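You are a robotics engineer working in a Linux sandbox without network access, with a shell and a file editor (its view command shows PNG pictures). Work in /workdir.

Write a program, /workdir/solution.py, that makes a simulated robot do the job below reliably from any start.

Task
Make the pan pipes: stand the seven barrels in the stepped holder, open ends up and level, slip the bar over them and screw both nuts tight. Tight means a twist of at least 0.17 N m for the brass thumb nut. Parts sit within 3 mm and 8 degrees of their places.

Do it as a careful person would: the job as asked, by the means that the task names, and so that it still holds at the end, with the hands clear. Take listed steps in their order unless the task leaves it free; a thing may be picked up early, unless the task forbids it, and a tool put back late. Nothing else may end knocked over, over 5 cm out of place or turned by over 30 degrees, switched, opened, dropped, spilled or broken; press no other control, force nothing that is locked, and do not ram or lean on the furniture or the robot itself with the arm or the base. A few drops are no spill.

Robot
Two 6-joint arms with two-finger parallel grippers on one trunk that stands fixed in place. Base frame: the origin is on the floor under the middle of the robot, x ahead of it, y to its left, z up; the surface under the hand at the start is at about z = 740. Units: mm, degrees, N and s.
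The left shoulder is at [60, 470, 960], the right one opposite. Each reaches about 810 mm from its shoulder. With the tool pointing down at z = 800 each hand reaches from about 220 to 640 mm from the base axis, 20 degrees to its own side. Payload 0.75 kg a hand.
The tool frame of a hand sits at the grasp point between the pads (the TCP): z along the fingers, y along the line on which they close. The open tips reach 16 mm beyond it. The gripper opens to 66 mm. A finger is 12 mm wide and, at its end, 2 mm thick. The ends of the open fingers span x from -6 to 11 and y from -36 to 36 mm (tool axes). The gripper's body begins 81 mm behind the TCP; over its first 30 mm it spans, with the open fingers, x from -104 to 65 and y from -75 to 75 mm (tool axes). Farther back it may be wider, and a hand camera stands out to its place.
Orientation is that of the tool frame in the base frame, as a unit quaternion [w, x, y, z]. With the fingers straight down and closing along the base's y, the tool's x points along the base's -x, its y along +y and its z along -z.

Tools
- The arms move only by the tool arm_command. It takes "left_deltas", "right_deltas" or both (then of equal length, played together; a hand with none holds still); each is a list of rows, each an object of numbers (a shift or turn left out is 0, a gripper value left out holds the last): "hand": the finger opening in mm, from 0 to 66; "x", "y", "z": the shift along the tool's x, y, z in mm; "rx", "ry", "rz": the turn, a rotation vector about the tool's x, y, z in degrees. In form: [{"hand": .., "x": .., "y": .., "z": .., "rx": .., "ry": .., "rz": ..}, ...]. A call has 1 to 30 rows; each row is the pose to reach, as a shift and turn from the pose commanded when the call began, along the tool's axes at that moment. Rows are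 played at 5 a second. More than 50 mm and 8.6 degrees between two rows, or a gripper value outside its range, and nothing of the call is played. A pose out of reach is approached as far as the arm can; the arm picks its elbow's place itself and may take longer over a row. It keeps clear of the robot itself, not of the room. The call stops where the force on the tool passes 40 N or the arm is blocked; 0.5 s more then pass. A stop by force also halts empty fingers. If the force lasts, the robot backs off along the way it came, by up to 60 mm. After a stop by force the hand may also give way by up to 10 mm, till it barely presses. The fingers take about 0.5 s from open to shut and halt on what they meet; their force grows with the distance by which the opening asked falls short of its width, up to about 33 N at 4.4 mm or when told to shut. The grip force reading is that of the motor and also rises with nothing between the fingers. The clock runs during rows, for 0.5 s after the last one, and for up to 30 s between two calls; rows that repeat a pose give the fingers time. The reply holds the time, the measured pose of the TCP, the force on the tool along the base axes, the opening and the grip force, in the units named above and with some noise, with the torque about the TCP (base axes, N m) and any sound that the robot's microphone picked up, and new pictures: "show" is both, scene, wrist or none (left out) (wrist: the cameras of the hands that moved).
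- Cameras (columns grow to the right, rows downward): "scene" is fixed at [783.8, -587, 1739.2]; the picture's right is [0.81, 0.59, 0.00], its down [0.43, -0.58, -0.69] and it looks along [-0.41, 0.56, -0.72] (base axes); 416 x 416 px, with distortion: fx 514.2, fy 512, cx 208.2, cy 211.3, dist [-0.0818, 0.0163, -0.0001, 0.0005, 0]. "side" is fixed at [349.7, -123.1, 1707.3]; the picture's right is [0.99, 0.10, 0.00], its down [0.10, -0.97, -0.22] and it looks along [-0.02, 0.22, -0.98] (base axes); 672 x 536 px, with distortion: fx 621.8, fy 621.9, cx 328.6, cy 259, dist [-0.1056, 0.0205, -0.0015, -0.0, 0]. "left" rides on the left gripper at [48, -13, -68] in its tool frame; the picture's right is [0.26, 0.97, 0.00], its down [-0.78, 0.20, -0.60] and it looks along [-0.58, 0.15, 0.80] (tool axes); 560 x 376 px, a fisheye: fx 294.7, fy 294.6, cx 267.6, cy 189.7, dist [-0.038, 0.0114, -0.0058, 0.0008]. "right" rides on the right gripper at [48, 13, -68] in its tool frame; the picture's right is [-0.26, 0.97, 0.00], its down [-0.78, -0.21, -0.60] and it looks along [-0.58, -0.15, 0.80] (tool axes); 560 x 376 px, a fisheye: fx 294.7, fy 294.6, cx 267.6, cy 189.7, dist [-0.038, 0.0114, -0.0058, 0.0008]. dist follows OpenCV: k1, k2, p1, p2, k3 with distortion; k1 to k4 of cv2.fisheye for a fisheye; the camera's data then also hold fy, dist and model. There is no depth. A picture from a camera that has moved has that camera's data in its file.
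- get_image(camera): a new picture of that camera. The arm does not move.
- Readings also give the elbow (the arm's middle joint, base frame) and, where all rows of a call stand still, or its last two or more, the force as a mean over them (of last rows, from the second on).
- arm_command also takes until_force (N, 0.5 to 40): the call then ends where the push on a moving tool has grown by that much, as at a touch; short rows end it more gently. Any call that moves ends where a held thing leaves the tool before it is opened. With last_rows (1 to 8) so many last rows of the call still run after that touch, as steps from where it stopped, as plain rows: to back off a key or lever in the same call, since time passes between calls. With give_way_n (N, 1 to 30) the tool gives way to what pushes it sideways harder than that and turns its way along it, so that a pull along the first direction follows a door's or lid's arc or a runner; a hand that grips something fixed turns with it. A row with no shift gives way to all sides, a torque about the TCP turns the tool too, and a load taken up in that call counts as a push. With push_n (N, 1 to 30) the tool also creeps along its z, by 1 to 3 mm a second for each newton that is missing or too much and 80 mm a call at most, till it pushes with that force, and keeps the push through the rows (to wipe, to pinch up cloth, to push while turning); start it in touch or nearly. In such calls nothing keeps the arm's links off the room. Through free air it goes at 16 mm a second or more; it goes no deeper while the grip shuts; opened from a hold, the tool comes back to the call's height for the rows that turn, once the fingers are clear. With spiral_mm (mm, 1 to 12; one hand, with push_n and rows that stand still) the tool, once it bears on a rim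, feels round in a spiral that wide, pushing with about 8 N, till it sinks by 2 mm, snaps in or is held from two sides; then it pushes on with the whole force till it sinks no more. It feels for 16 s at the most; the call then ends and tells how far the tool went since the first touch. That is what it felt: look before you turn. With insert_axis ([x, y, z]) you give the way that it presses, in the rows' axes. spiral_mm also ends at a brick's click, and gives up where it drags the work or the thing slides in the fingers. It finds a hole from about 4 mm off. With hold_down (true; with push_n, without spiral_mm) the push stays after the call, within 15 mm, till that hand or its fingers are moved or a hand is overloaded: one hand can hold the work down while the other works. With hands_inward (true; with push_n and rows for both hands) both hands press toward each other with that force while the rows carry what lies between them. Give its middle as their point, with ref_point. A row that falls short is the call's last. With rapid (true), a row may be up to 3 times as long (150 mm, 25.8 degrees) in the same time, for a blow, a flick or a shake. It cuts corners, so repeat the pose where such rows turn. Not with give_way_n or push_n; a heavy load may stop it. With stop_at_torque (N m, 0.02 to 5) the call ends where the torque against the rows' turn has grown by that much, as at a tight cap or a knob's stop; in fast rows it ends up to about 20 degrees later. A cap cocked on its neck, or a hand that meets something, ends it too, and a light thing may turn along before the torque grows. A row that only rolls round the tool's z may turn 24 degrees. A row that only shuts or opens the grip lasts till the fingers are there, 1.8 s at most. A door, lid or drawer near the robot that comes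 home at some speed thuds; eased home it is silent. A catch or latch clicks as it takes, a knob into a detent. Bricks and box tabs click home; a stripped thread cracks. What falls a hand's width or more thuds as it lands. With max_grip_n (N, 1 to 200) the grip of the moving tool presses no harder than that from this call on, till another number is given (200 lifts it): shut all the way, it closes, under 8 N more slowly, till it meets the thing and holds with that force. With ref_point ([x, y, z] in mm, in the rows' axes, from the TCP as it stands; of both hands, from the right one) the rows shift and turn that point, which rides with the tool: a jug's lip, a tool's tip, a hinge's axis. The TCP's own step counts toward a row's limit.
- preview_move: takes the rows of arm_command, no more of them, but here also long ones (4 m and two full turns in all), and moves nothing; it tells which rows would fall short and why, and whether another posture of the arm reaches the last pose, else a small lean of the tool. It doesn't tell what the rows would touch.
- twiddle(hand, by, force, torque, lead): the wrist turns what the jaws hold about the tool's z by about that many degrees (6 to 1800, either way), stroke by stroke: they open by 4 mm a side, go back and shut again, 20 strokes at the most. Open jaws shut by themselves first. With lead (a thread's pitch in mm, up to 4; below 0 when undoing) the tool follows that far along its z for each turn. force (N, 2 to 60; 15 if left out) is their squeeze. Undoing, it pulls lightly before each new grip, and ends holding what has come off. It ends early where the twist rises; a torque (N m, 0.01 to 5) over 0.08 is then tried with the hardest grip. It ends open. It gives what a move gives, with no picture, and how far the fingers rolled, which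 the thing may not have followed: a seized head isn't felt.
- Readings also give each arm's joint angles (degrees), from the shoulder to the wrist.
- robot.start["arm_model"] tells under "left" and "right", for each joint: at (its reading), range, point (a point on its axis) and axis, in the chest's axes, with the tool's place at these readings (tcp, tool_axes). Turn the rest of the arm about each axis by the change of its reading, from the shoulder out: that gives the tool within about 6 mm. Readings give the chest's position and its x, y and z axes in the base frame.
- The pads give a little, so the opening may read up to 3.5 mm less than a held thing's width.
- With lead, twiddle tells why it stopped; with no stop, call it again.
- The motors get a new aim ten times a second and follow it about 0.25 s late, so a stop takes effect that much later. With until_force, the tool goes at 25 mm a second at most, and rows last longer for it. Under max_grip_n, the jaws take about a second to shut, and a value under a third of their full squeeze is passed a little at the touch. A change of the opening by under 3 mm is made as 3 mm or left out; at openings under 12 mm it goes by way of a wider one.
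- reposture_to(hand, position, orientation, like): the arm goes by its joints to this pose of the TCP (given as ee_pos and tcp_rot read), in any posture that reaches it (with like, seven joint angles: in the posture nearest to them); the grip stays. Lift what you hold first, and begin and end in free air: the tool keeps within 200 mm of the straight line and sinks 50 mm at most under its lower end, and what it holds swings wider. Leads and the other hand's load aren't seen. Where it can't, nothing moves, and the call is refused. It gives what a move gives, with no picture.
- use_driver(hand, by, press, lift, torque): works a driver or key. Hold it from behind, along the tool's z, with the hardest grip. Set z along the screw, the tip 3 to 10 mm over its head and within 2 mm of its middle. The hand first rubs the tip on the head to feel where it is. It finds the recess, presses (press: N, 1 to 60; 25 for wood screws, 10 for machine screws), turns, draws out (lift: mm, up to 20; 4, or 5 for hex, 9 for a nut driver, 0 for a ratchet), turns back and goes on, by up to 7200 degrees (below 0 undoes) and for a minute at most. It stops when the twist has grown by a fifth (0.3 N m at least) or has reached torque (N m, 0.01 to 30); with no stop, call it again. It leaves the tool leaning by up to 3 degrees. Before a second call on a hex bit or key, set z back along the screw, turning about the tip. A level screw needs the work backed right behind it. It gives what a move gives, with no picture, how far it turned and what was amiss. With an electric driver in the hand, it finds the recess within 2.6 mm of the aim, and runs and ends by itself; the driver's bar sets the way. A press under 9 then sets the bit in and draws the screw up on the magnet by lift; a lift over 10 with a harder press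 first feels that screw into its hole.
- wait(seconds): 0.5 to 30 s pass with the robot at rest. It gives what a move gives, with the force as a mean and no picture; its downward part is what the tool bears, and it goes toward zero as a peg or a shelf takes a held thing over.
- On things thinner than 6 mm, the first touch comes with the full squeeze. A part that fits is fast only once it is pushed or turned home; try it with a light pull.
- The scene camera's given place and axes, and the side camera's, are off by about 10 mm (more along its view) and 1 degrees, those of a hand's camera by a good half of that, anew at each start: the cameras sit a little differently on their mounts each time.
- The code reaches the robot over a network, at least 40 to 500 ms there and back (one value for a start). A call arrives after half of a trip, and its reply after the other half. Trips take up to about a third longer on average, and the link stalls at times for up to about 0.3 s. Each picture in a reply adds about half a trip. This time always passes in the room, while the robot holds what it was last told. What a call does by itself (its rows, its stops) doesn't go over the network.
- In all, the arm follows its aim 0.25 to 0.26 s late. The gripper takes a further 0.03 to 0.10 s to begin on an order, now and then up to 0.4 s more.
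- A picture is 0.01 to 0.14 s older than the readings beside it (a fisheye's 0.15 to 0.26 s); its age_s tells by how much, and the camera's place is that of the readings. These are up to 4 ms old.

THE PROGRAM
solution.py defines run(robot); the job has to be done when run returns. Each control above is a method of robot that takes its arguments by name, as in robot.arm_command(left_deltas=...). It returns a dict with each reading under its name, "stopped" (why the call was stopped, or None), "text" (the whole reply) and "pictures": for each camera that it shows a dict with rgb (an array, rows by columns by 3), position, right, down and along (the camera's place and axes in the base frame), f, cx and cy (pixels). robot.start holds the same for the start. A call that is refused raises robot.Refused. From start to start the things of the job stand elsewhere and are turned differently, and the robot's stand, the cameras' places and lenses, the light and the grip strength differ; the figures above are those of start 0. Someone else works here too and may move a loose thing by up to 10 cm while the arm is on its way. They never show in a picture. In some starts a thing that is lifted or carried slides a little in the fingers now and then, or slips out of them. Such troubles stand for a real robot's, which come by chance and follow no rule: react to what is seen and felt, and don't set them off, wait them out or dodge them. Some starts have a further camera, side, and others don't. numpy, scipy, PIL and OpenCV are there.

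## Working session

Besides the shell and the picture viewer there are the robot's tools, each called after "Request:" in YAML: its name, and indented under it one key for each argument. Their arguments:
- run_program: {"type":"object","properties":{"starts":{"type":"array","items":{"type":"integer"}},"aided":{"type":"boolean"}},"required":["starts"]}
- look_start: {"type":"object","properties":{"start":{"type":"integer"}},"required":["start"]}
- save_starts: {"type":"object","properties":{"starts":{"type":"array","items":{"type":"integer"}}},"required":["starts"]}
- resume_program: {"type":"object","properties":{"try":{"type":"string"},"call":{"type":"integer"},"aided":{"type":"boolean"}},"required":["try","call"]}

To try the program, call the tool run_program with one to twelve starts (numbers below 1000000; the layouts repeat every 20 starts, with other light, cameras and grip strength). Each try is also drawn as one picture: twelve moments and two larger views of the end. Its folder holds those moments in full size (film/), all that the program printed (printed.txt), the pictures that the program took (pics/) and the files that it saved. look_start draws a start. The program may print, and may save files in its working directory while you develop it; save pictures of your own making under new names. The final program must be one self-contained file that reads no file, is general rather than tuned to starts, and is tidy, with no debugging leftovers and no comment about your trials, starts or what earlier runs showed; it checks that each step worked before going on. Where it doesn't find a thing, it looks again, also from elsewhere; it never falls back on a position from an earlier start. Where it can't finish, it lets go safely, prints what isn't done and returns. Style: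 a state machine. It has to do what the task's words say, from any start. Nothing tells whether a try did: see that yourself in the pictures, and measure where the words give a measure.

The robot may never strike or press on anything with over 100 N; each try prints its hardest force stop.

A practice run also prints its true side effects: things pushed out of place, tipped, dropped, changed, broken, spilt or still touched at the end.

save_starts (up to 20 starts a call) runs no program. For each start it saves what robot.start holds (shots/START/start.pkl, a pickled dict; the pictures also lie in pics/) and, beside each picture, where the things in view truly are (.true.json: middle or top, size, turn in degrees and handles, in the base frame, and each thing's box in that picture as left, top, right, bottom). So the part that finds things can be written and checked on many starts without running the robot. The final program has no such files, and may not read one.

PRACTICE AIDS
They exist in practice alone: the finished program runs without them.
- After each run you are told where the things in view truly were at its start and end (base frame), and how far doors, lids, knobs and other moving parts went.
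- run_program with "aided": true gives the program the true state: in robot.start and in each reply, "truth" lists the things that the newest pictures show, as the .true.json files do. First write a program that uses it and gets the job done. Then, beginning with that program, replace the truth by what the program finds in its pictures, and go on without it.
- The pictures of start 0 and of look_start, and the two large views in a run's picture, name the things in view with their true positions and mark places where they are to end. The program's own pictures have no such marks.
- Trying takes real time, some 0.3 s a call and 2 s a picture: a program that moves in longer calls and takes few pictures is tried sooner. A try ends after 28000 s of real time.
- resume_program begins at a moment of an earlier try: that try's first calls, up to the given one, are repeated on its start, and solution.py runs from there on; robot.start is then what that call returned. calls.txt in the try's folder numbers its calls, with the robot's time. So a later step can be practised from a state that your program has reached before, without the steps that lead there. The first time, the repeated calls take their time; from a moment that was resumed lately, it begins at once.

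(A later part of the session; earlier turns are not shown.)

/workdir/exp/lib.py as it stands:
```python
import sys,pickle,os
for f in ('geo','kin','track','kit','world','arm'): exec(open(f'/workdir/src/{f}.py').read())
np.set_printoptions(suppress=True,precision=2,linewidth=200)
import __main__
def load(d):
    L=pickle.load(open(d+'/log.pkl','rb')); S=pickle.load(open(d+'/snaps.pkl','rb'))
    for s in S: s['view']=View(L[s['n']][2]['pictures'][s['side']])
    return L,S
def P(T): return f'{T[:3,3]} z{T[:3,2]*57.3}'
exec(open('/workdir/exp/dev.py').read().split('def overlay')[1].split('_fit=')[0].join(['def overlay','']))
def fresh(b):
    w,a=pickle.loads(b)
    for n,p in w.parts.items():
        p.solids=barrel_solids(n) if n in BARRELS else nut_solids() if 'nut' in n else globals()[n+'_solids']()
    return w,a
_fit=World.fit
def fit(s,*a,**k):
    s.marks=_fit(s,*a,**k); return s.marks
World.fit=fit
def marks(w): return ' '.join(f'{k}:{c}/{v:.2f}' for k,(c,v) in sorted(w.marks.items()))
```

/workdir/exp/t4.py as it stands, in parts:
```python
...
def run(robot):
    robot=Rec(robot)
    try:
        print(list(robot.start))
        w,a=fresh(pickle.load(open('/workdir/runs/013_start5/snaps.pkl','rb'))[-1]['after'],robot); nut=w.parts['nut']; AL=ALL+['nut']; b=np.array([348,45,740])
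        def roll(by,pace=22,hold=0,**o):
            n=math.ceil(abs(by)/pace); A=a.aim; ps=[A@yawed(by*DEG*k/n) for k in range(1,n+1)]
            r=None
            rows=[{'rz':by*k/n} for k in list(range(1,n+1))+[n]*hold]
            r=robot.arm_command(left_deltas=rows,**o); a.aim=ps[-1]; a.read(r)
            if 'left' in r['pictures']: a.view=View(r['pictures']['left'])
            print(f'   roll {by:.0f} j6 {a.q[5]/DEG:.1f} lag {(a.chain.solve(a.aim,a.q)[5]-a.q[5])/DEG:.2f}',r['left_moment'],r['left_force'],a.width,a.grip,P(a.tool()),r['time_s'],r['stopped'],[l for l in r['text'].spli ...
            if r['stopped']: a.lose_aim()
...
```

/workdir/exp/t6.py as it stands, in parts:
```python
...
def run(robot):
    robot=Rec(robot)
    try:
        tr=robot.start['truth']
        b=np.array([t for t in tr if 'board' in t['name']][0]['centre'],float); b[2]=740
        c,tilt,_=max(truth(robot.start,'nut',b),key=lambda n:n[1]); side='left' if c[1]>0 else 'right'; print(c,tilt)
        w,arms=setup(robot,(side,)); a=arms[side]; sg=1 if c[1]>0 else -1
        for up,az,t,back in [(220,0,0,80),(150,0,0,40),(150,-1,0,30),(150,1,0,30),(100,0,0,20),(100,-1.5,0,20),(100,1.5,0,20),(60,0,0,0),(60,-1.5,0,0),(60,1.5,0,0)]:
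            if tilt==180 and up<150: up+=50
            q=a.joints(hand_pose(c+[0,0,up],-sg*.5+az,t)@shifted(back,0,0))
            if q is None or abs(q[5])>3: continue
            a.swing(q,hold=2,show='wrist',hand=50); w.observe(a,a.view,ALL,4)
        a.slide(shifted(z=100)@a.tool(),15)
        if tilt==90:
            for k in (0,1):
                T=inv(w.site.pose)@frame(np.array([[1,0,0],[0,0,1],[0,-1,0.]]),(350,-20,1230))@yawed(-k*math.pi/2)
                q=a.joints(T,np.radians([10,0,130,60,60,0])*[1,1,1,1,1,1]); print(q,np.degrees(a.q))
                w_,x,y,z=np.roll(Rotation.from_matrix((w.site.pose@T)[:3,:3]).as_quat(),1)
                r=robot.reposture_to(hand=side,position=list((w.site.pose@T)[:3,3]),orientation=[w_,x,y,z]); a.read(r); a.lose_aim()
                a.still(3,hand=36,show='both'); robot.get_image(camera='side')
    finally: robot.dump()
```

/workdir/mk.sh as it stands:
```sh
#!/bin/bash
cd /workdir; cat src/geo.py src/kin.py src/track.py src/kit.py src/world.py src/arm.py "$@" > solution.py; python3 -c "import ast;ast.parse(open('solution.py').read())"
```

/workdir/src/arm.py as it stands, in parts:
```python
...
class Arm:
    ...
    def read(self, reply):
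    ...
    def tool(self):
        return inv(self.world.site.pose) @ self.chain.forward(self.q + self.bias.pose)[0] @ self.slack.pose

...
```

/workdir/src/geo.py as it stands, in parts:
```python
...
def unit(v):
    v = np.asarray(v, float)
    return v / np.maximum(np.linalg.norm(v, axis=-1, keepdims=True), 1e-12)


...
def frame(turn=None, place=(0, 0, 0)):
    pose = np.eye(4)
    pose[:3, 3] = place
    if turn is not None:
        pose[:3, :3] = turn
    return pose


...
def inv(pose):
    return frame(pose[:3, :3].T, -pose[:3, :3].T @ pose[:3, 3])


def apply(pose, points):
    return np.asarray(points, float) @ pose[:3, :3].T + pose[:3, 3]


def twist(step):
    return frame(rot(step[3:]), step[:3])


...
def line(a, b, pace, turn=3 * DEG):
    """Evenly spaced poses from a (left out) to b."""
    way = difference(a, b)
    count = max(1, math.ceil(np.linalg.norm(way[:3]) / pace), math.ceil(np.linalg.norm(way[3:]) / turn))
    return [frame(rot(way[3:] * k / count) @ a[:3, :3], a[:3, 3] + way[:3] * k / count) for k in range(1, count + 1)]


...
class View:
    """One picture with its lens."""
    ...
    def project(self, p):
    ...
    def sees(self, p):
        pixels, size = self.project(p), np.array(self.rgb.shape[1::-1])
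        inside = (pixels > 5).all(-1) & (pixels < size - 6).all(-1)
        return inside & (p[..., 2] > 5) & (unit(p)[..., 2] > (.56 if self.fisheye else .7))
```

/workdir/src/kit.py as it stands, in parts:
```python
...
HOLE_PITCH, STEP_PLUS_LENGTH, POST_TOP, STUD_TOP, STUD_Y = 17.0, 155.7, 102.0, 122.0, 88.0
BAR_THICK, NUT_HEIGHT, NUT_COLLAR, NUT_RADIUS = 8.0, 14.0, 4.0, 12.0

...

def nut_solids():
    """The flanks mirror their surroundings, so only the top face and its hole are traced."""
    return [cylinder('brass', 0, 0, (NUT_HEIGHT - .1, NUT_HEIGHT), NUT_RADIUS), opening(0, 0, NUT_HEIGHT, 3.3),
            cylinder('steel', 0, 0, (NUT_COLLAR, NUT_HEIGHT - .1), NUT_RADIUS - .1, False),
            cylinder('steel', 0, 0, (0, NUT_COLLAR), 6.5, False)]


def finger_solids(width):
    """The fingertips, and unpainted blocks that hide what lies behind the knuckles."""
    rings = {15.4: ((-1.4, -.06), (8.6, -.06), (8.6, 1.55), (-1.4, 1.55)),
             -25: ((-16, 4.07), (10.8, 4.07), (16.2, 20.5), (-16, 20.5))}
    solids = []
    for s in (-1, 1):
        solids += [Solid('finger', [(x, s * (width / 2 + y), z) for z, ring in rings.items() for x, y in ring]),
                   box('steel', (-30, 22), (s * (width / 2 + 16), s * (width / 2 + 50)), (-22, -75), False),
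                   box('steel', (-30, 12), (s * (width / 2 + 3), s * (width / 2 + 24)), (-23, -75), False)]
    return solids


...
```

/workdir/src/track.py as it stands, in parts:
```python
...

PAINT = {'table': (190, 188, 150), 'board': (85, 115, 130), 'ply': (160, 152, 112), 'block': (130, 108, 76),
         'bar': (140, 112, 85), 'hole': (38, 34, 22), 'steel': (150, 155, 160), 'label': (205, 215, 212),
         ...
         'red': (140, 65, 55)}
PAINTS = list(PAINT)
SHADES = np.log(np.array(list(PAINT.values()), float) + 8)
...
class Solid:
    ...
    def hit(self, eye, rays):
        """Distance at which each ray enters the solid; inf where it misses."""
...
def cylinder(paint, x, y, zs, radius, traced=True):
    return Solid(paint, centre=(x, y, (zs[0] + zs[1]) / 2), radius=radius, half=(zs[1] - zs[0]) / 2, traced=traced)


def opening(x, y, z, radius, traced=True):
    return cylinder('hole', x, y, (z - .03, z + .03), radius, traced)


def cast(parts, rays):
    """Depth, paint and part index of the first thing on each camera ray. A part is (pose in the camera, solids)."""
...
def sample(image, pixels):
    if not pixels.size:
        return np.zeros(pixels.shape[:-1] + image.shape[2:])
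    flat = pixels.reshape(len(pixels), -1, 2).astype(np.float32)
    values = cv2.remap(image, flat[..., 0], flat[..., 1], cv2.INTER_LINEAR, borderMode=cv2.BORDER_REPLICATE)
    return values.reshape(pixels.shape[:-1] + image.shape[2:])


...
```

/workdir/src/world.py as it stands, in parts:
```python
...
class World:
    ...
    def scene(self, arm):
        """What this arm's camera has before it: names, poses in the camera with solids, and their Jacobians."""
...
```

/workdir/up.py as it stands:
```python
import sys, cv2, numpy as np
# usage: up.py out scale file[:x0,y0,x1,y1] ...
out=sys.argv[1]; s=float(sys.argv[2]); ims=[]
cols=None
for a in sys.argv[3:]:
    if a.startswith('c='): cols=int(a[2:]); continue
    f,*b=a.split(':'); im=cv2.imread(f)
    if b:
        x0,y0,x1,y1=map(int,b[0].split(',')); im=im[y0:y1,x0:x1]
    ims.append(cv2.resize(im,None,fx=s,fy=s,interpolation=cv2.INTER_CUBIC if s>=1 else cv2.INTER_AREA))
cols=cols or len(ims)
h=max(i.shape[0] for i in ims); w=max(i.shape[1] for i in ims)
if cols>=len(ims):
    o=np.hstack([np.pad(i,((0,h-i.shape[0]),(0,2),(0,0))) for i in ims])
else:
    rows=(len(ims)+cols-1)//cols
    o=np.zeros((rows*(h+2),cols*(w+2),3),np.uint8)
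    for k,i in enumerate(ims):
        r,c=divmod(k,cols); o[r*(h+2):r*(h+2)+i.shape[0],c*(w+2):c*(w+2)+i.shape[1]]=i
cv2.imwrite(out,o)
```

```bash
cd /workdir && cat > tmp/nv.py <<'E'
exec(open('/workdir/exp/lib.py').read())
rows=[]
for s,c in ((0,(-93,-273,13)),(11,(55,-270,11)),(17,(146,143,7))):
    L,S=load(f'/workdir/runs/018_start{s}'); row=[]
    for sn in S[5:]:
        w,a=fresh(sn['after']); v=sn['view']; T=inv(a.tool()@a.mount.pose); p=apply(T,c); px=v.project(p)
        r=294*24/np.linalg.norm(p); M=np.array([[95/r,0,95-px[0]*95/r],[0,95/r,95-px[1]*95/r]])
        row.append(cv2.warpAffine(np.clip((v.rgb[...,::-1]/255)**.8*270,0,255).astype(np.uint8),M,(190,190),flags=cv2.INTER_CUBIC))
    rows.append(np.hstack(row))
cv2.imwrite('/workdir/v/a.png',np.vstack(rows))
E
python3 tmp/nv.py; ls runs/018_start0/pics | tail -12; python3 up.py v/b.png 1.4 $(ls runs/018_start0/pics/*side.png | tail -2)
```

```text
034_right.json
034_right.png
034_scene.json
034_scene.png
035_side.json
035_side.png
037_right.json
037_right.png
037_scene.json
037_scene.png
038_side.json
038_side.png
```

View /workdir/v/a.png

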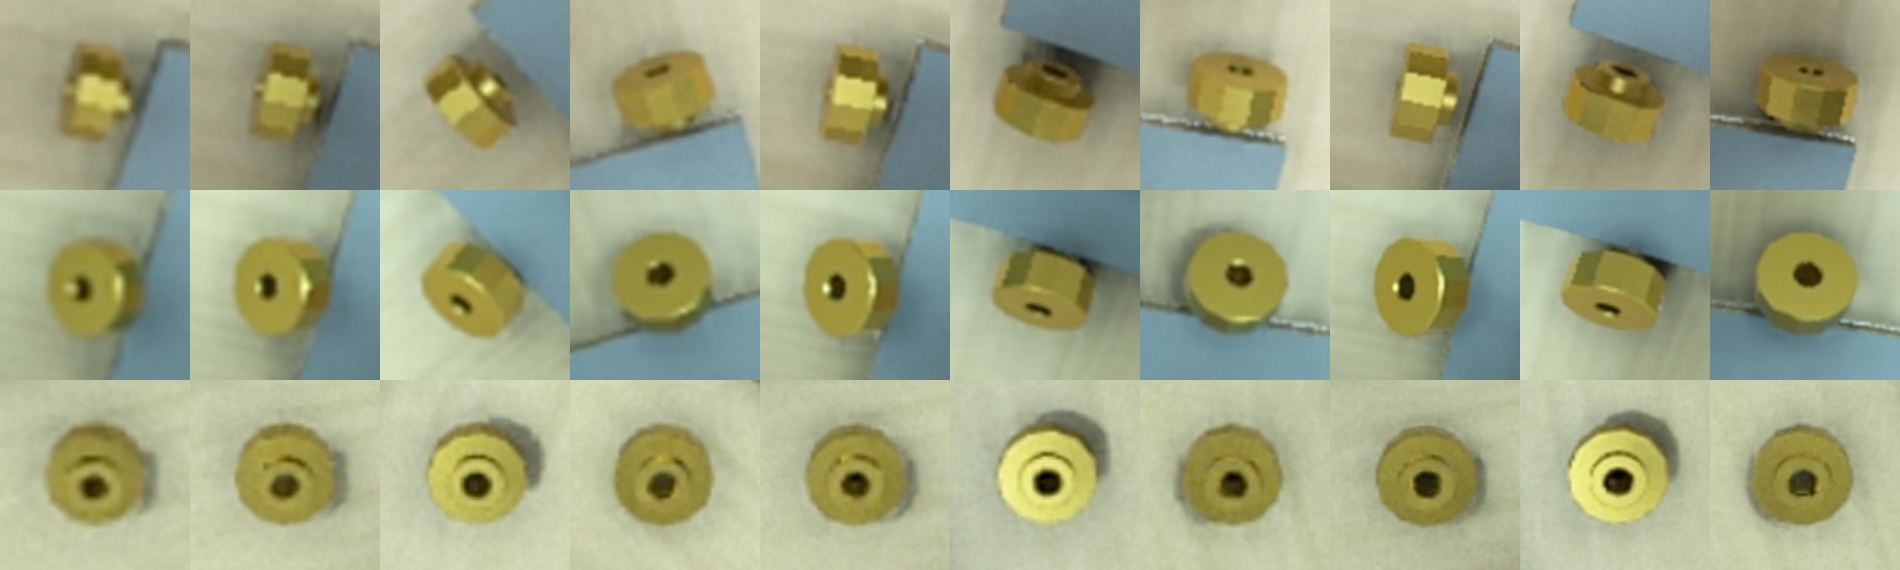

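View /workdir/v/b.png

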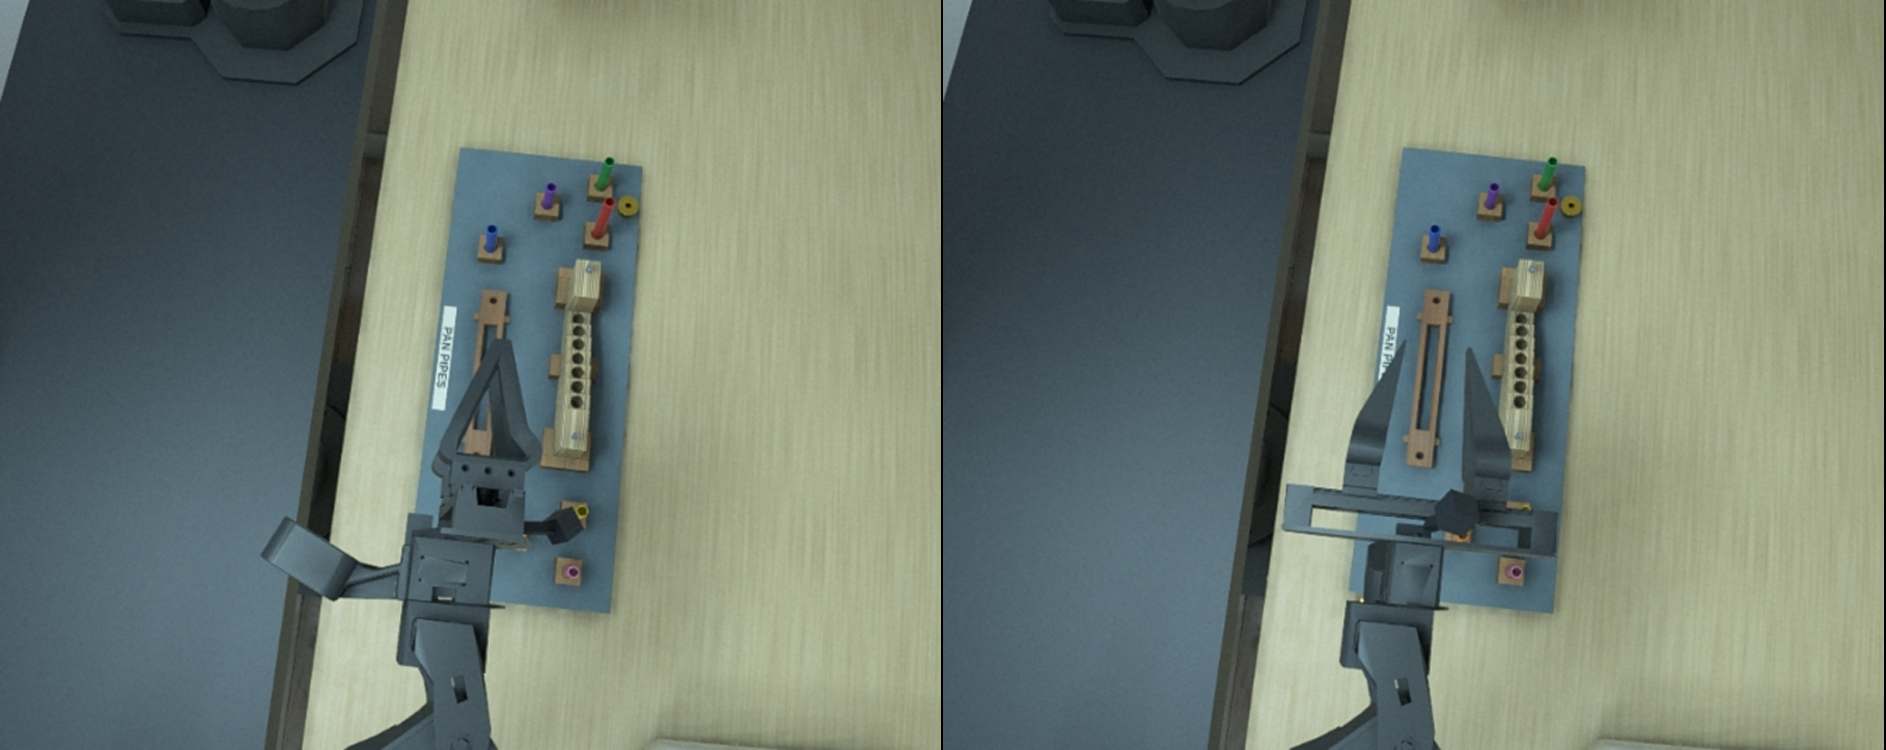

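```bash
cd /workdir && cat > tmp/gp.py <<'E'
exec(open('/workdir/exp/lib.py').read())
L,S=load('/workdir/runs/018_start0'); w,a=fresh(S[-1]['after'])
out=[]
for i,l in enumerate(L):
    if l[0]=='get_image':
        a.read(L[i-1][2]); v=View(l[2]['pictures']['side']); T=inv(v.given)@w.site.pose@a.tool()
        u,z=np.meshgrid(np.arange(-150,150,1/3),np.arange(40,-240,-1/3))
        pts=np.dstack([u,0*u,z]) if not out else np.dstack([0*u,u,z])
        im=np.clip((sample(v.rgb,v.project(apply(T,pts)))[...,::-1]/255)**.6*290,0,255).astype(np.uint8).copy()
        for k in range(-140,150,20):
            cv2.line(im,((k+150)*3,0),((k+150)*3,840),(0,0,255) if k==0 else (120,120,120),1); cv2.putText(im,str(k),((k+150)*3,12),0,.4,(0,0,0))
        for k in range(20,-240,-20):
            cv2.line(im,(0,(40-k)*3),(900,(40-k)*3),(0,0,255) if k==0 else (120,120,120),1); cv2.putText(im,str(k),(0,(40-k)*3),0,.4,(0,0,0))
        out.append(im)
cv2.imwrite('/workdir/v/a.png',np.hstack(out))
E
python3 tmp/gp.py
```

```text
(no output)
```

View /workdir/v/a.png

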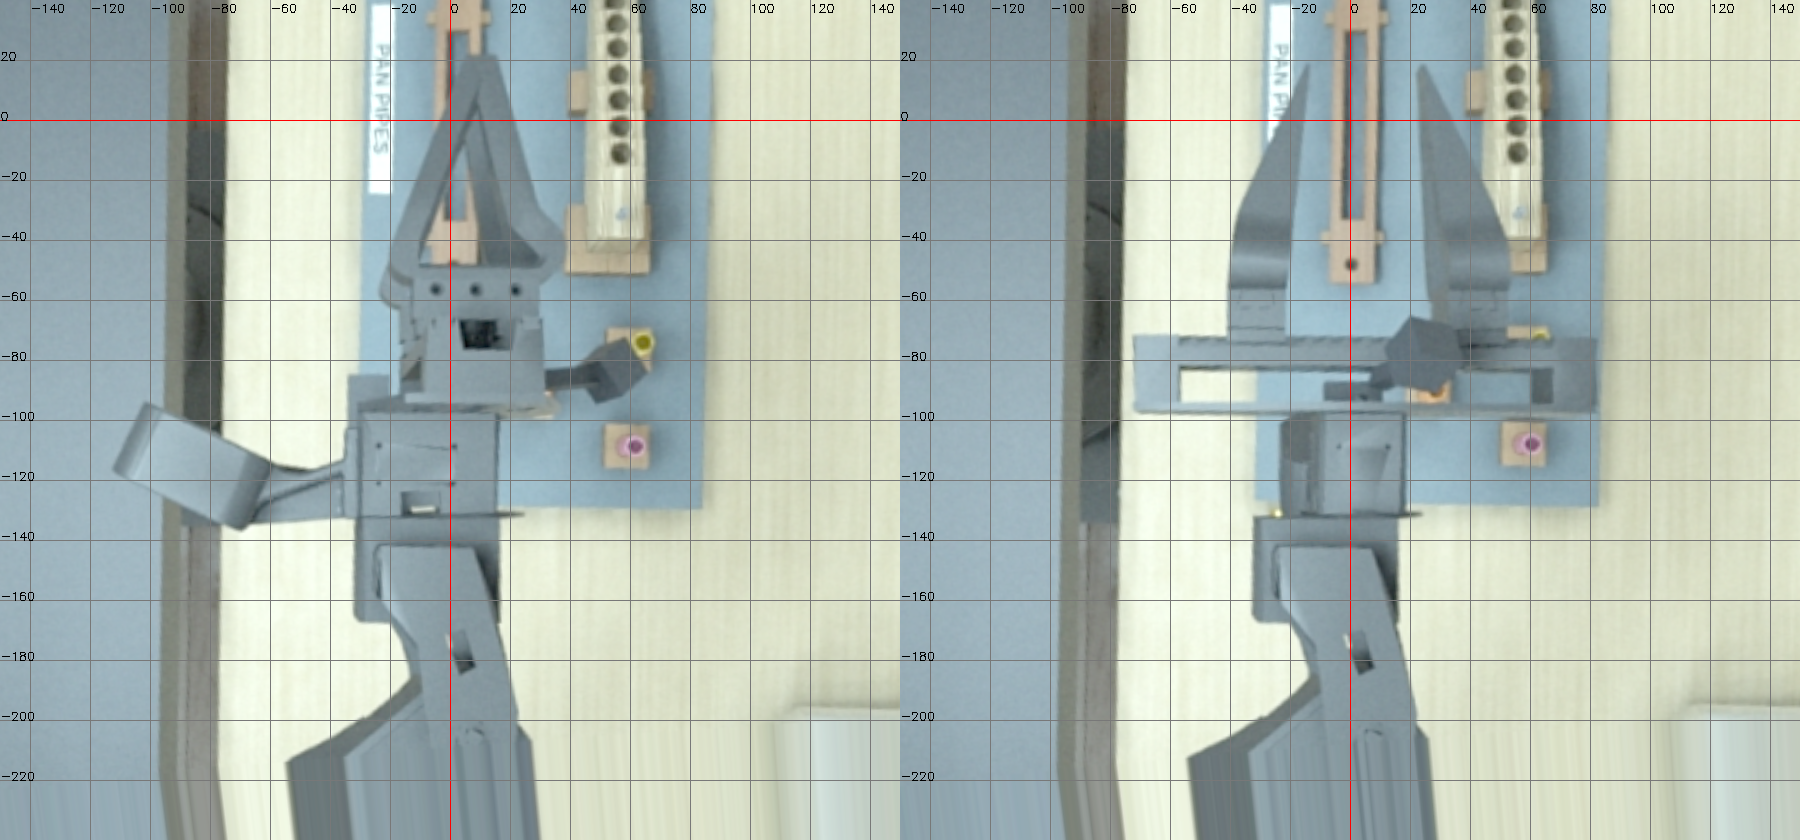

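```bash
cd /workdir && cat > tmp/cs.py <<'E'
exec(open('/workdir/exp/lib.py').read())
import glob
px=np.stack(np.meshgrid(np.arange(0,560,3.),np.arange(0,376,3.)),-1)
B=np.array([[1,-1,0],[1,1,-2],[1,1,1.]]); B=unit(B)
NUT={'018_start0':(-93,-273,13),'018_start11':(55,-270,11),'018_start17':(146,143,7)}
for d in ['012_start5','013_start5','018_start0','018_start11','018_start17']:
    L,S=load('/workdir/runs/'+d); acc={}; tints=[]
    for sn in S[2:16]:
        w,a=fresh(sn['after']); v=sn['view']; names,parts,_=w.scene(a)
        rays=v.rays(px.reshape(-1,2)); ok=v.sees(rays*100); dep,paint,own=cast(parts,rays)
        cam=a.tool()@a.mount.pose; r=rays@cam[:3,:3].T; hit=cam[:3,3]+r*(-cam[2,3]/np.minimum(r[:,2],-1e-3))[:,None]
        ok&=(own>=0)|((abs(hit[:,0]-20)<150)&(abs(hit[:,1])<350))
        P2=paint.reshape(px.shape[:2]).astype(np.uint8); pure=(cv2.erode(P2,np.ones((3,3)))==cv2.dilate(P2,np.ones((3,3)))).ravel()
        col=np.log(sample(v.rgb,px).reshape(-1,3)+8); res=col-SHADES[paint]
        t=[np.median(res[ok&(paint==k)],0) for k in (0,1) if (ok&(paint==k)).sum()>50]; tint=np.mean(t,0); tints.append(tint@B.T)
        for k in set(paint):
            m=ok&pure&(paint==k)
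            if m.sum(): acc.setdefault(PAINTS[k],[]).append((col[m]-tint)@B.T)
        if d in NUT:
            p=apply(inv(cam),NUT[d]); m=np.linalg.norm(np.cross(rays,p),axis=1)<8
            acc.setdefault('nut',[]).append((col[m]-tint)@B.T)
    print(d,'tint',np.mean(tints,0),np.std(tints,0))
    for k,c in acc.items():
        c=np.vstack(c); 
        if k in('steel','label') or len(c)<8: continue
        print(f'   {k:7s} {len(c):6d} model',SHADES[PAINTS.index(k if k!='nut' else 'brass')]@B.T,'  p10',np.percentile(c,10,0),'p50',np.percentile(c,50,0),'p90',np.percentile(c,90,0))
E
python3 tmp/cs.py
```

```text
012_start5 tint [-0.01  0.02 -0.11] [0.   0.01 0.1 ]
   table    14240 model [0.01 0.18 9.02]   p10 [-0.02  0.13  8.65] p50 [-0.01  0.15  8.89] p90 [0.   0.18 9.06]
   board    34888 model [-0.2  -0.21  8.24]   p10 [-0.2  -0.2   8.05] p50 [-0.19 -0.19  8.42] p90 [-0.17 -0.17  8.64]
   ply      13929 model [0.03 0.25 8.65]   p10 [-0.03  0.11  8.02] p50 [-0.01  0.14  8.74] p90 [0.01 0.2  9.06]
   block     5003 model [0.12 0.33 8.15]   p10 [0.04 0.19 7.16] p50 [0.06 0.26 8.49] p90 [0.09 0.32 8.65]
   bar        139 model [0.15 0.29 8.27]   p10 [0.08 0.2  8.32] p50 [0.09 0.23 8.38] p90 [0.1  0.25 8.48]
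   finger   11834 model [-0.05 -0.    6.84]   p10 [-0.14 -0.08  6.16] p50 [-0.08 -0.04  6.81] p90 [-0.05  0.05  7.13]
   purple     176 model [ 0.21 -0.38  8.12]   p10 [ 0.19 -0.52  7.56] p50 [ 0.22 -0.49  7.87] p90 [ 0.24 -0.42  8.06]
   blue        31 model [-0.28 -0.64  7.97]   p10 [-0.32 -0.62  7.29] p50 [-0.23 -0.54  7.4 ] p90 [-0.15 -0.45  8.  ]
   green     1995 model [-0.5   0.13  7.83]   p10 [-0.63  0.02  6.77] p50 [-0.54  0.06  7.62] p90 [-0.39  0.12  8.01]
   hole      1271 model [0.06 0.31 6.33]   p10 [-0.8   0.09  4.45] p50 [-0.03  0.18  6.15] p90 [0.06 0.36 7.64]
   red       1014 model [0.5  0.41 7.75]   p10 [0.58 0.41 7.23] p50 [0.64 0.47 7.5 ] p90 [0.67 0.51 7.59]
013_start5 tint [-0.01  0.01 -0.06] [0.   0.01 0.13]
   table    16479 model [0.01 0.18 9.02]   p10 [-0.02  0.1   8.45] p50 [-0.01  0.15  8.87] p90 [0.01 0.19 9.16]
   board    35473 model [-0.2  -0.21  8.24]   p10 [-0.19 -0.19  7.43] p50 [-0.18 -0.17  8.39] p90 [-0.16 -0.13  8.58]
   ply       7126 model [0.03 0.25 8.65]   p10 [-0.02  0.15  7.09] p50 [0.01 0.2  7.88] p90 [0.04 0.26 8.53]
   block     1868 model [0.12 0.33 8.15]   p10 [0.03 0.16 6.92] p50 [0.08 0.3  7.66] p90 [0.11 0.39 8.46]
   bar      14043 model [0.15 0.29 8.27]   p10 [0.07 0.18 6.78] p50 [0.11 0.25 7.56] p90 [0.14 0.32 8.53]
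   hole       341 model [0.06 0.31 6.33]   p10 [-0.02  0.18  5.02] p50 [0.03 0.25 5.83] p90 [0.09 0.41 6.78]
   finger   12817 model [-0.05 -0.    6.84]   p10 [-0.1  -0.06  5.9 ] p50 [-0.06 -0.01  6.77] p90 [-0.03  0.06  7.2 ]
   purple      32 model [ 0.21 -0.38  8.12]   p10 [ 0.17 -0.45  7.43] p50 [ 0.19 -0.41  7.57] p90 [ 0.22 -0.36  8.09]
   blue        27 model [-0.28 -0.64  7.97]   p10 [-0.28 -0.58  7.31] p50 [-0.22 -0.52  7.41] p90 [-0.15 -0.42  7.77]
   green       55 model [-0.5   0.13  7.83]   p10 [-0.72  0.04  6.81] p50 [-0.68  0.08  6.97] p90 [-0.6   0.12  7.09]
   red        118 model [0.5  0.41 7.75]   p10 [0.57 0.39 7.06] p50 [0.63 0.44 7.22] p90 [0.67 0.5  7.35]
   pink        19 model [ 0.27 -0.02  8.61]   p10 [0.29 0.01 7.85] p50 [0.31 0.06 8.26] p90 [0.33 0.09 8.47]
   orange      85 model [0.3  0.65 8.1 ]   p10 [0.31 0.86 7.32] p50 [0.32 0.93 7.5 ] p90 [0.35 1.   7.74]
   yellow      34 model [0.05 0.77 8.27]   p10 [0.05 0.97 7.57] p50 [0.07 1.03 7.65] p90 [0.09 1.11 7.79]
018_start0 tint [ 0.02  0.03 -0.13] [0.  0.  0.1]
   table    33168 model [0.01 0.18 9.02]   p10 [-0.02  0.11  8.49] p50 [-0.01  0.14  8.94] p90 [-0.    0.18  9.2 ]
   board    26097 model [-0.2  -0.21  8.24]   p10 [-0.19 -0.18  7.95] p50 [-0.18 -0.17  8.35] p90 [-0.17 -0.16  8.58]
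   ply       1504 model [0.03 0.25 8.65]   p10 [-0.02  0.15  8.02] p50 [-0.01  0.18  8.39] p90 [0.02 0.23 8.66]
   block     1620 model [0.12 0.33 8.15]   p10 [0.07 0.28 7.21] p50 [0.08 0.31 7.76] p90 [0.1  0.34 8.52]
   bar        273 model [0.15 0.29 8.27]   p10 [0.08 0.21 8.14] p50 [0.1  0.27 8.3 ] p90 [0.12 0.3  8.43]
   hole        22 model [0.06 0.31 6.33]   p10 [-0.02  0.17  5.49] p50 [0.05 0.25 6.81] p90 [0.47 1.28 7.52]
   finger    9253 model [-0.05 -0.    6.84]   p10 [-0.09 -0.03  6.31] p50 [-0.05  0.03  6.87] p90 [-0.03  0.09  7.26]
   pink       154 model [ 0.27 -0.02  8.61]   p10 [ 0.24 -0.06  8.35] p50 [ 0.26 -0.04  8.67] p90 [ 0.28 -0.03  8.93]
   yellow      86 model [0.05 0.77 8.27]   p10 [0.03 0.88 7.57] p50 [0.04 1.04 7.81] p90 [0.06 1.09 8.37]
   orange     453 model [0.3  0.65 8.1 ]   p10 [0.27 0.83 7.56] p50 [0.29 1.01 7.88] p90 [0.31 1.08 8.05]
   nut        560 model [0.11 1.   7.93]   p10 [0.02 0.58 6.97] p50 [0.06 0.74 7.88] p90 [0.12 1.02 8.67]
018_start11 tint [-0.03 -0.01  0.06] [0.  0.  0.1]
   table    42413 model [0.01 0.18 9.02]   p10 [-0.02  0.09  8.46] p50 [-0.01  0.14  8.91] p90 [0.   0.19 9.18]
   board    26757 model [-0.2  -0.21  8.24]   p10 [-0.19 -0.18  7.91] p50 [-0.18 -0.17  8.4 ] p90 [-0.17 -0.16  8.57]
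   ply       1261 model [0.03 0.25 8.65]   p10 [-0.02  0.16  7.99] p50 [-0.    0.19  8.34] p90 [0.04 0.27 8.62]
   block     2217 model [0.12 0.33 8.15]   p10 [0.06 0.25 7.24] p50 [0.08 0.3  7.96] p90 [0.09 0.33 8.58]
   bar        250 model [0.15 0.29 8.27]   p10 [0.07 0.21 7.85] p50 [0.1  0.26 8.27] p90 [0.12 0.3  8.48]
   finger   12149 model [-0.05 -0.    6.84]   p10 [-0.09 -0.03  6.17] p50 [-0.06  0.02  6.75] p90 [-0.04  0.09  7.28]
   pink       279 model [ 0.27 -0.02  8.61]   p10 [ 0.22 -0.04  8.07] p50 [ 0.28 -0.    8.42] p90 [0.3  0.03 8.67]
   orange     586 model [0.3  0.65 8.1 ]   p10 [0.28 0.85 7.52] p50 [0.3  0.92 7.73] p90 [0.33 0.99 7.91]
   nut        647 model [0.11 1.   7.93]   p10 [0.05 0.67 6.52] p50 [0.08 0.8  7.75] p90 [0.12 0.97 8.12]
   hole       112 model [0.06 0.31 6.33]   p10 [ 0.05 -0.06  6.5 ] p50 [ 0.32 -0.04  7.05] p90 [0.41 1.23 7.58]
   yellow     372 model [0.05 0.77 8.27]   p10 [0.04 0.88 7.59] p50 [0.06 0.94 7.82] p90 [0.07 1.06 8.06]
018_start17 tint [-0.01  0.02 -0.13] [0.   0.01 0.06]
   table    30241 model [0.01 0.18 9.02]   p10 [-0.02  0.12  8.74] p50 [-0.01  0.14  9.  ] p90 [-0.    0.17  9.1 ]
   board    26580 model [-0.2  -0.21  8.24]   p10 [-0.2  -0.19  7.82] p50 [-0.18 -0.17  8.3 ] p90 [-0.16 -0.15  8.48]
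   ply       3026 model [0.03 0.25 8.65]   p10 [-0.02  0.12  7.45] p50 [0.01 0.19 8.39] p90 [0.06 0.31 9.04]
   block     2604 model [0.12 0.33 8.15]   p10 [0.05 0.21 6.82] p50 [0.08 0.29 7.51] p90 [0.12 0.37 8.52]
   bar        142 model [0.15 0.29 8.27]   p10 [0.08 0.19 8.3 ] p50 [0.09 0.23 8.37] p90 [0.11 0.26 8.51]
   hole        81 model [0.06 0.31 6.33]   p10 [-0.47 -0.63  4.66] p50 [0.24 0.42 5.69] p90 [1.01 0.71 6.51]
   finger   15074 model [-0.05 -0.    6.84]   p10 [-0.1  -0.05  6.18] p50 [-0.06  0.02  6.75] p90 [-0.03  0.09  7.25]
   purple     231 model [ 0.21 -0.38  8.12]   p10 [ 0.2  -0.45  7.12] p50 [ 0.24 -0.38  7.38] p90 [ 0.27 -0.33  7.65]
   red        814 model [0.5  0.41 7.75]   p10 [0.54 0.42 7.04] p50 [0.61 0.49 7.27] p90 [0.67 0.55 7.5 ]
   nut        479 model [0.11 1.   7.93]   p10 [0.01 0.54 6.31] p50 [0.05 0.71 7.92] p90 [0.11 1.01 8.79]
   blue        33 model [-0.28 -0.64  7.97]   p10 [-0.37 -0.7   7.04] p50 [-0.25 -0.56  7.32] p90 [-0.16 -0.44  7.53]
   green      262 model [-0.5   0.13  7.83]   p10 [-0.74  0.04  6.86] p50 [-0.62  0.12  7.15] p90 [-0.5   0.19  7.4 ]
   yellow      22 model [0.05 0.77 8.27]   p10 [0.07 0.98 7.18] p50 [0.09 1.05 7.66] p90 [0.1  1.19 7.86]
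```

```bash
cd /workdir && python3 - <<'E'
s=open('src/track.py').read()
a=s.index("PAINT = {"); b=s.index("PAINTS = list")
s=s[:a]+'''PAINT = {'table': (188, 188, 153), 'board': (86, 115, 128), 'ply': (157, 154, 117), 'block': (128, 110, 79),
         'bar': (137, 114, 88), 'hole': (38, 34, 22), 'steel': (150, 155, 160), 'label': (205, 215, 212),
         'finger': (42, 46, 44), 'brass': (150, 135, 48), 'pink': (165, 110, 138), 'purple': (100, 72, 143),
         'blue': (58, 85, 150), 'green': (54, 130, 76), 'yellow': (160, 148, 44), 'orange': (165, 105, 39),
         'red': (140, 57, 47)}
'''+s[b:]
open('src/track.py','w').write(s)
s=open('src/kit.py').read()
a=s.index('def nut_solids'); b=s.index('def finger_solids')
s=s[:a]+'''def nut_solids():
    """The flanks mirror their surroundings, so only the top face and its hole are traced."""
    return [cylinder('brass', 0, 0, (NUT_HEIGHT - .1, NUT_HEIGHT), NUT_RADIUS), opening(0, 0, NUT_HEIGHT, 3.3),
            cylinder('steel', 0, 0, (NUT_COLLAR, NUT_HEIGHT - .1), NUT_RADIUS - .1, False),
            cylinder('steel', 0, 0, (0, NUT_COLLAR), 6.5, False), opening(0, 0, 0, 3.3, False)]


'''+s[b:]
s=s.replace("NUT_RADIUS = 8.0, 14.0, 4.0, 12.0","NUT_RADIUS = 8.0, 14.0, 4.0, 11.85")
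open('src/kit.py','w').write(s)
E
cat > src/blob.py <<'E'


# ---------------------------------------------------------------- finding a loose part by its colour

TONE_AXES = unit([[1, -1, 0], [1, 1, -2], [1, 1, 1]])
TONES = SHADES @ TONE_AXES.T


class Patch:
    """Some pixels of a picture, and how far each speaks for a part's paint rather than for the known things there."""

    def __init__(self, view, camera, parts, solids, corner, size, stride):
        self.camera, self.solids, self.view = camera, solids, view
        self.pixels = corner + np.stack(np.meshgrid(*[np.arange(0, n, stride) for n in size]), -1)
        self.rays = view.rays(self.pixels.reshape(-1, 2))
        self.depth, behind, _ = cast(parts, self.rays)
        tones = np.log(sample(cv2.GaussianBlur(view.rgb, (0, 0), .8), self.pixels).reshape(-1, 3) + 8) @ TONE_AXES.T
        hue, expected, own = tones[:, :2], TONES[behind, :2], TONES[solids[0].paint, :2]
        plain = np.linalg.norm(hue - expected, axis=1) < .1
        if plain.sum() > 100:
            hue = hue - np.median((hue - expected)[plain], 0)
        misfits = [np.linalg.norm(hue - paint * np.clip((hue * paint).sum(-1) / (paint ** 2).sum(-1), .7, 1.3)[:, None], axis=1)
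                   for paint in (expected, own)]
        self.evidence = (np.minimum(misfits[0], .15) - np.minimum(misfits[1], .15)) / .15 * view.sees(self.rays * 100)
        sure = self.evidence > .5
        self.dark = np.clip(2 * (np.median(tones[sure, 2]) - tones[:, 2]) - 1.5, -1, 1) if sure.any() else 0 * sure

    def blobs(self):
        """The middle rays and the solid angles of the spots of this paint."""
        mask = (self.evidence > .4).reshape(self.pixels.shape[:2]).astype(np.uint8)
        mask = cv2.morphologyEx(cv2.morphologyEx(mask, cv2.MORPH_OPEN, np.ones((2, 2))), cv2.MORPH_CLOSE, np.ones((5, 5)))
        count, labels = cv2.connectedComponents(mask)
        cell = np.prod((self.pixels[1, 1] - self.pixels[0, 0]) / self.view.focus)
        return [(unit(self.rays[labels.ravel() == k].mean(0)), cell * np.sum(labels == k)) for k in range(1, count)]

    def score(self, pose):
        """The share of the patch that speaks for this pose, and the share that the part would cover."""
        depth, paint, _ = cast([(inv(self.camera) @ pose, self.solids)], self.rays)
        shown = depth < self.depth + 3
        hole = shown & (paint == PAINTS.index('hole'))
        return np.array([self.evidence[shown].sum() + 2 * self.dark[hole].sum(), shown.sum()]) / len(shown)


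def climb(score, pose, pivot, moves, size):
    """Improve a pose by ever smaller tries of some shifts and turns about the point pivot of its own frame."""
    best = score(pose)
    while size > .25:
        start = best
        for move in np.vstack([moves, -moves]) * size:
            about = frame(None, apply(pose, pivot))
            trial = about @ twist(move) @ inv(about) @ pose
            value = score(trial)
            if value > best:
                best, pose = value, trial
        if best == start:
            size /= 2
    return best, pose
E
cat > tmp/f1.py <<'E'
exec(open('/workdir/exp/lib.py').read()); exec(open('/workdir/src/blob.py').read())
import time
out=[]
for d,idx in [('018_start0',[2,3,6,11]),('018_start11',[2,3,6,11]),('018_start17',[4,5,6,11]),('013_start5',[2,3,4,16])]:
    L,S=load('/workdir/runs/'+d)
    for i in idx:
        sn=S[i]; w,a=fresh(sn['after']); v=sn['view']; w.parts.pop('nut',None); names,parts,_=w.scene(a); cam=a.tool()@a.mount.pose
        t=time.time(); p=Patch(v,cam,parts,nut_solids(),np.zeros(2),(560,376),2); bl=p.blobs(); t=time.time()-t
        o=[]
        for r,ang in bl:
            r=cam[:3,:3]@r; k=(18-cam[2,3])/r[2]
            if k>0 and ang*k*k>40: o.append(f'{cam[:3,3]+r*k} {ang*k*k:.0f}')
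        print(d,i,f'{t:.2f}',o)
        e=p.evidence.reshape(p.pixels.shape[:2]); im=v.rgb[::2,::2,::-1]*.8; im[...,2]+=np.maximum(e,0)*200; im[...,0]+=(abs(e)<.4)*80
        out.append(np.clip(im,0,255).astype(np.uint8))
cv2.imwrite('/workdir/v/a.png',cv2.resize(np.vstack([np.hstack(out[k:k+4]) for k in range(0,16,4)]),None,fx=1.5,fy=1.5))
E
python3 tmp/f1.py
```

```text
018_start0 2 0.05 ['[ -89.99 -269.86   18.  ] 350']
018_start0 3 0.06 []
018_start0 6 0.04 ['[ -94.01 -271.74   18.  ] 286', '[200.71 -65.78  18.  ] 70']
018_start0 11 0.04 ['[ -93.85 -274.81   18.  ] 353', '[  78.6  -127.52   18.  ] 498']
018_start11 2 0.05 ['[-100.64  162.91   18.  ] 383', '[  54.33 -265.58   18.  ] 279']
018_start11 3 0.06 []
018_start11 6 0.05 ['[  54.1  -270.39   18.  ] 417']
018_start11 11 0.04 ['[  54.18 -273.25   18.  ] 407', '[54.97  9.75 18.  ] 100', '[-111.07  166.71   18.  ] 143']
018_start17 4 0.05 []
018_start17 5 0.05 ['[143.87 146.16  18.  ] 408']
018_start17 6 0.05 ['[143.74 145.34  18.  ] 411']
018_start17 11 0.05 ['[144.95 141.6   18.  ] 410']
013_start5 2 0.05 ['[-53.95 203.71  18.  ] 378', '[ -34.14 -249.04   18.  ] 295']
013_start5 3 0.05 []
013_start5 4 0.05 ['[-56.93 203.98  18.  ] 424']
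013_start5 16 0.05 ['[-54.25 200.8   18.  ] 441']
```

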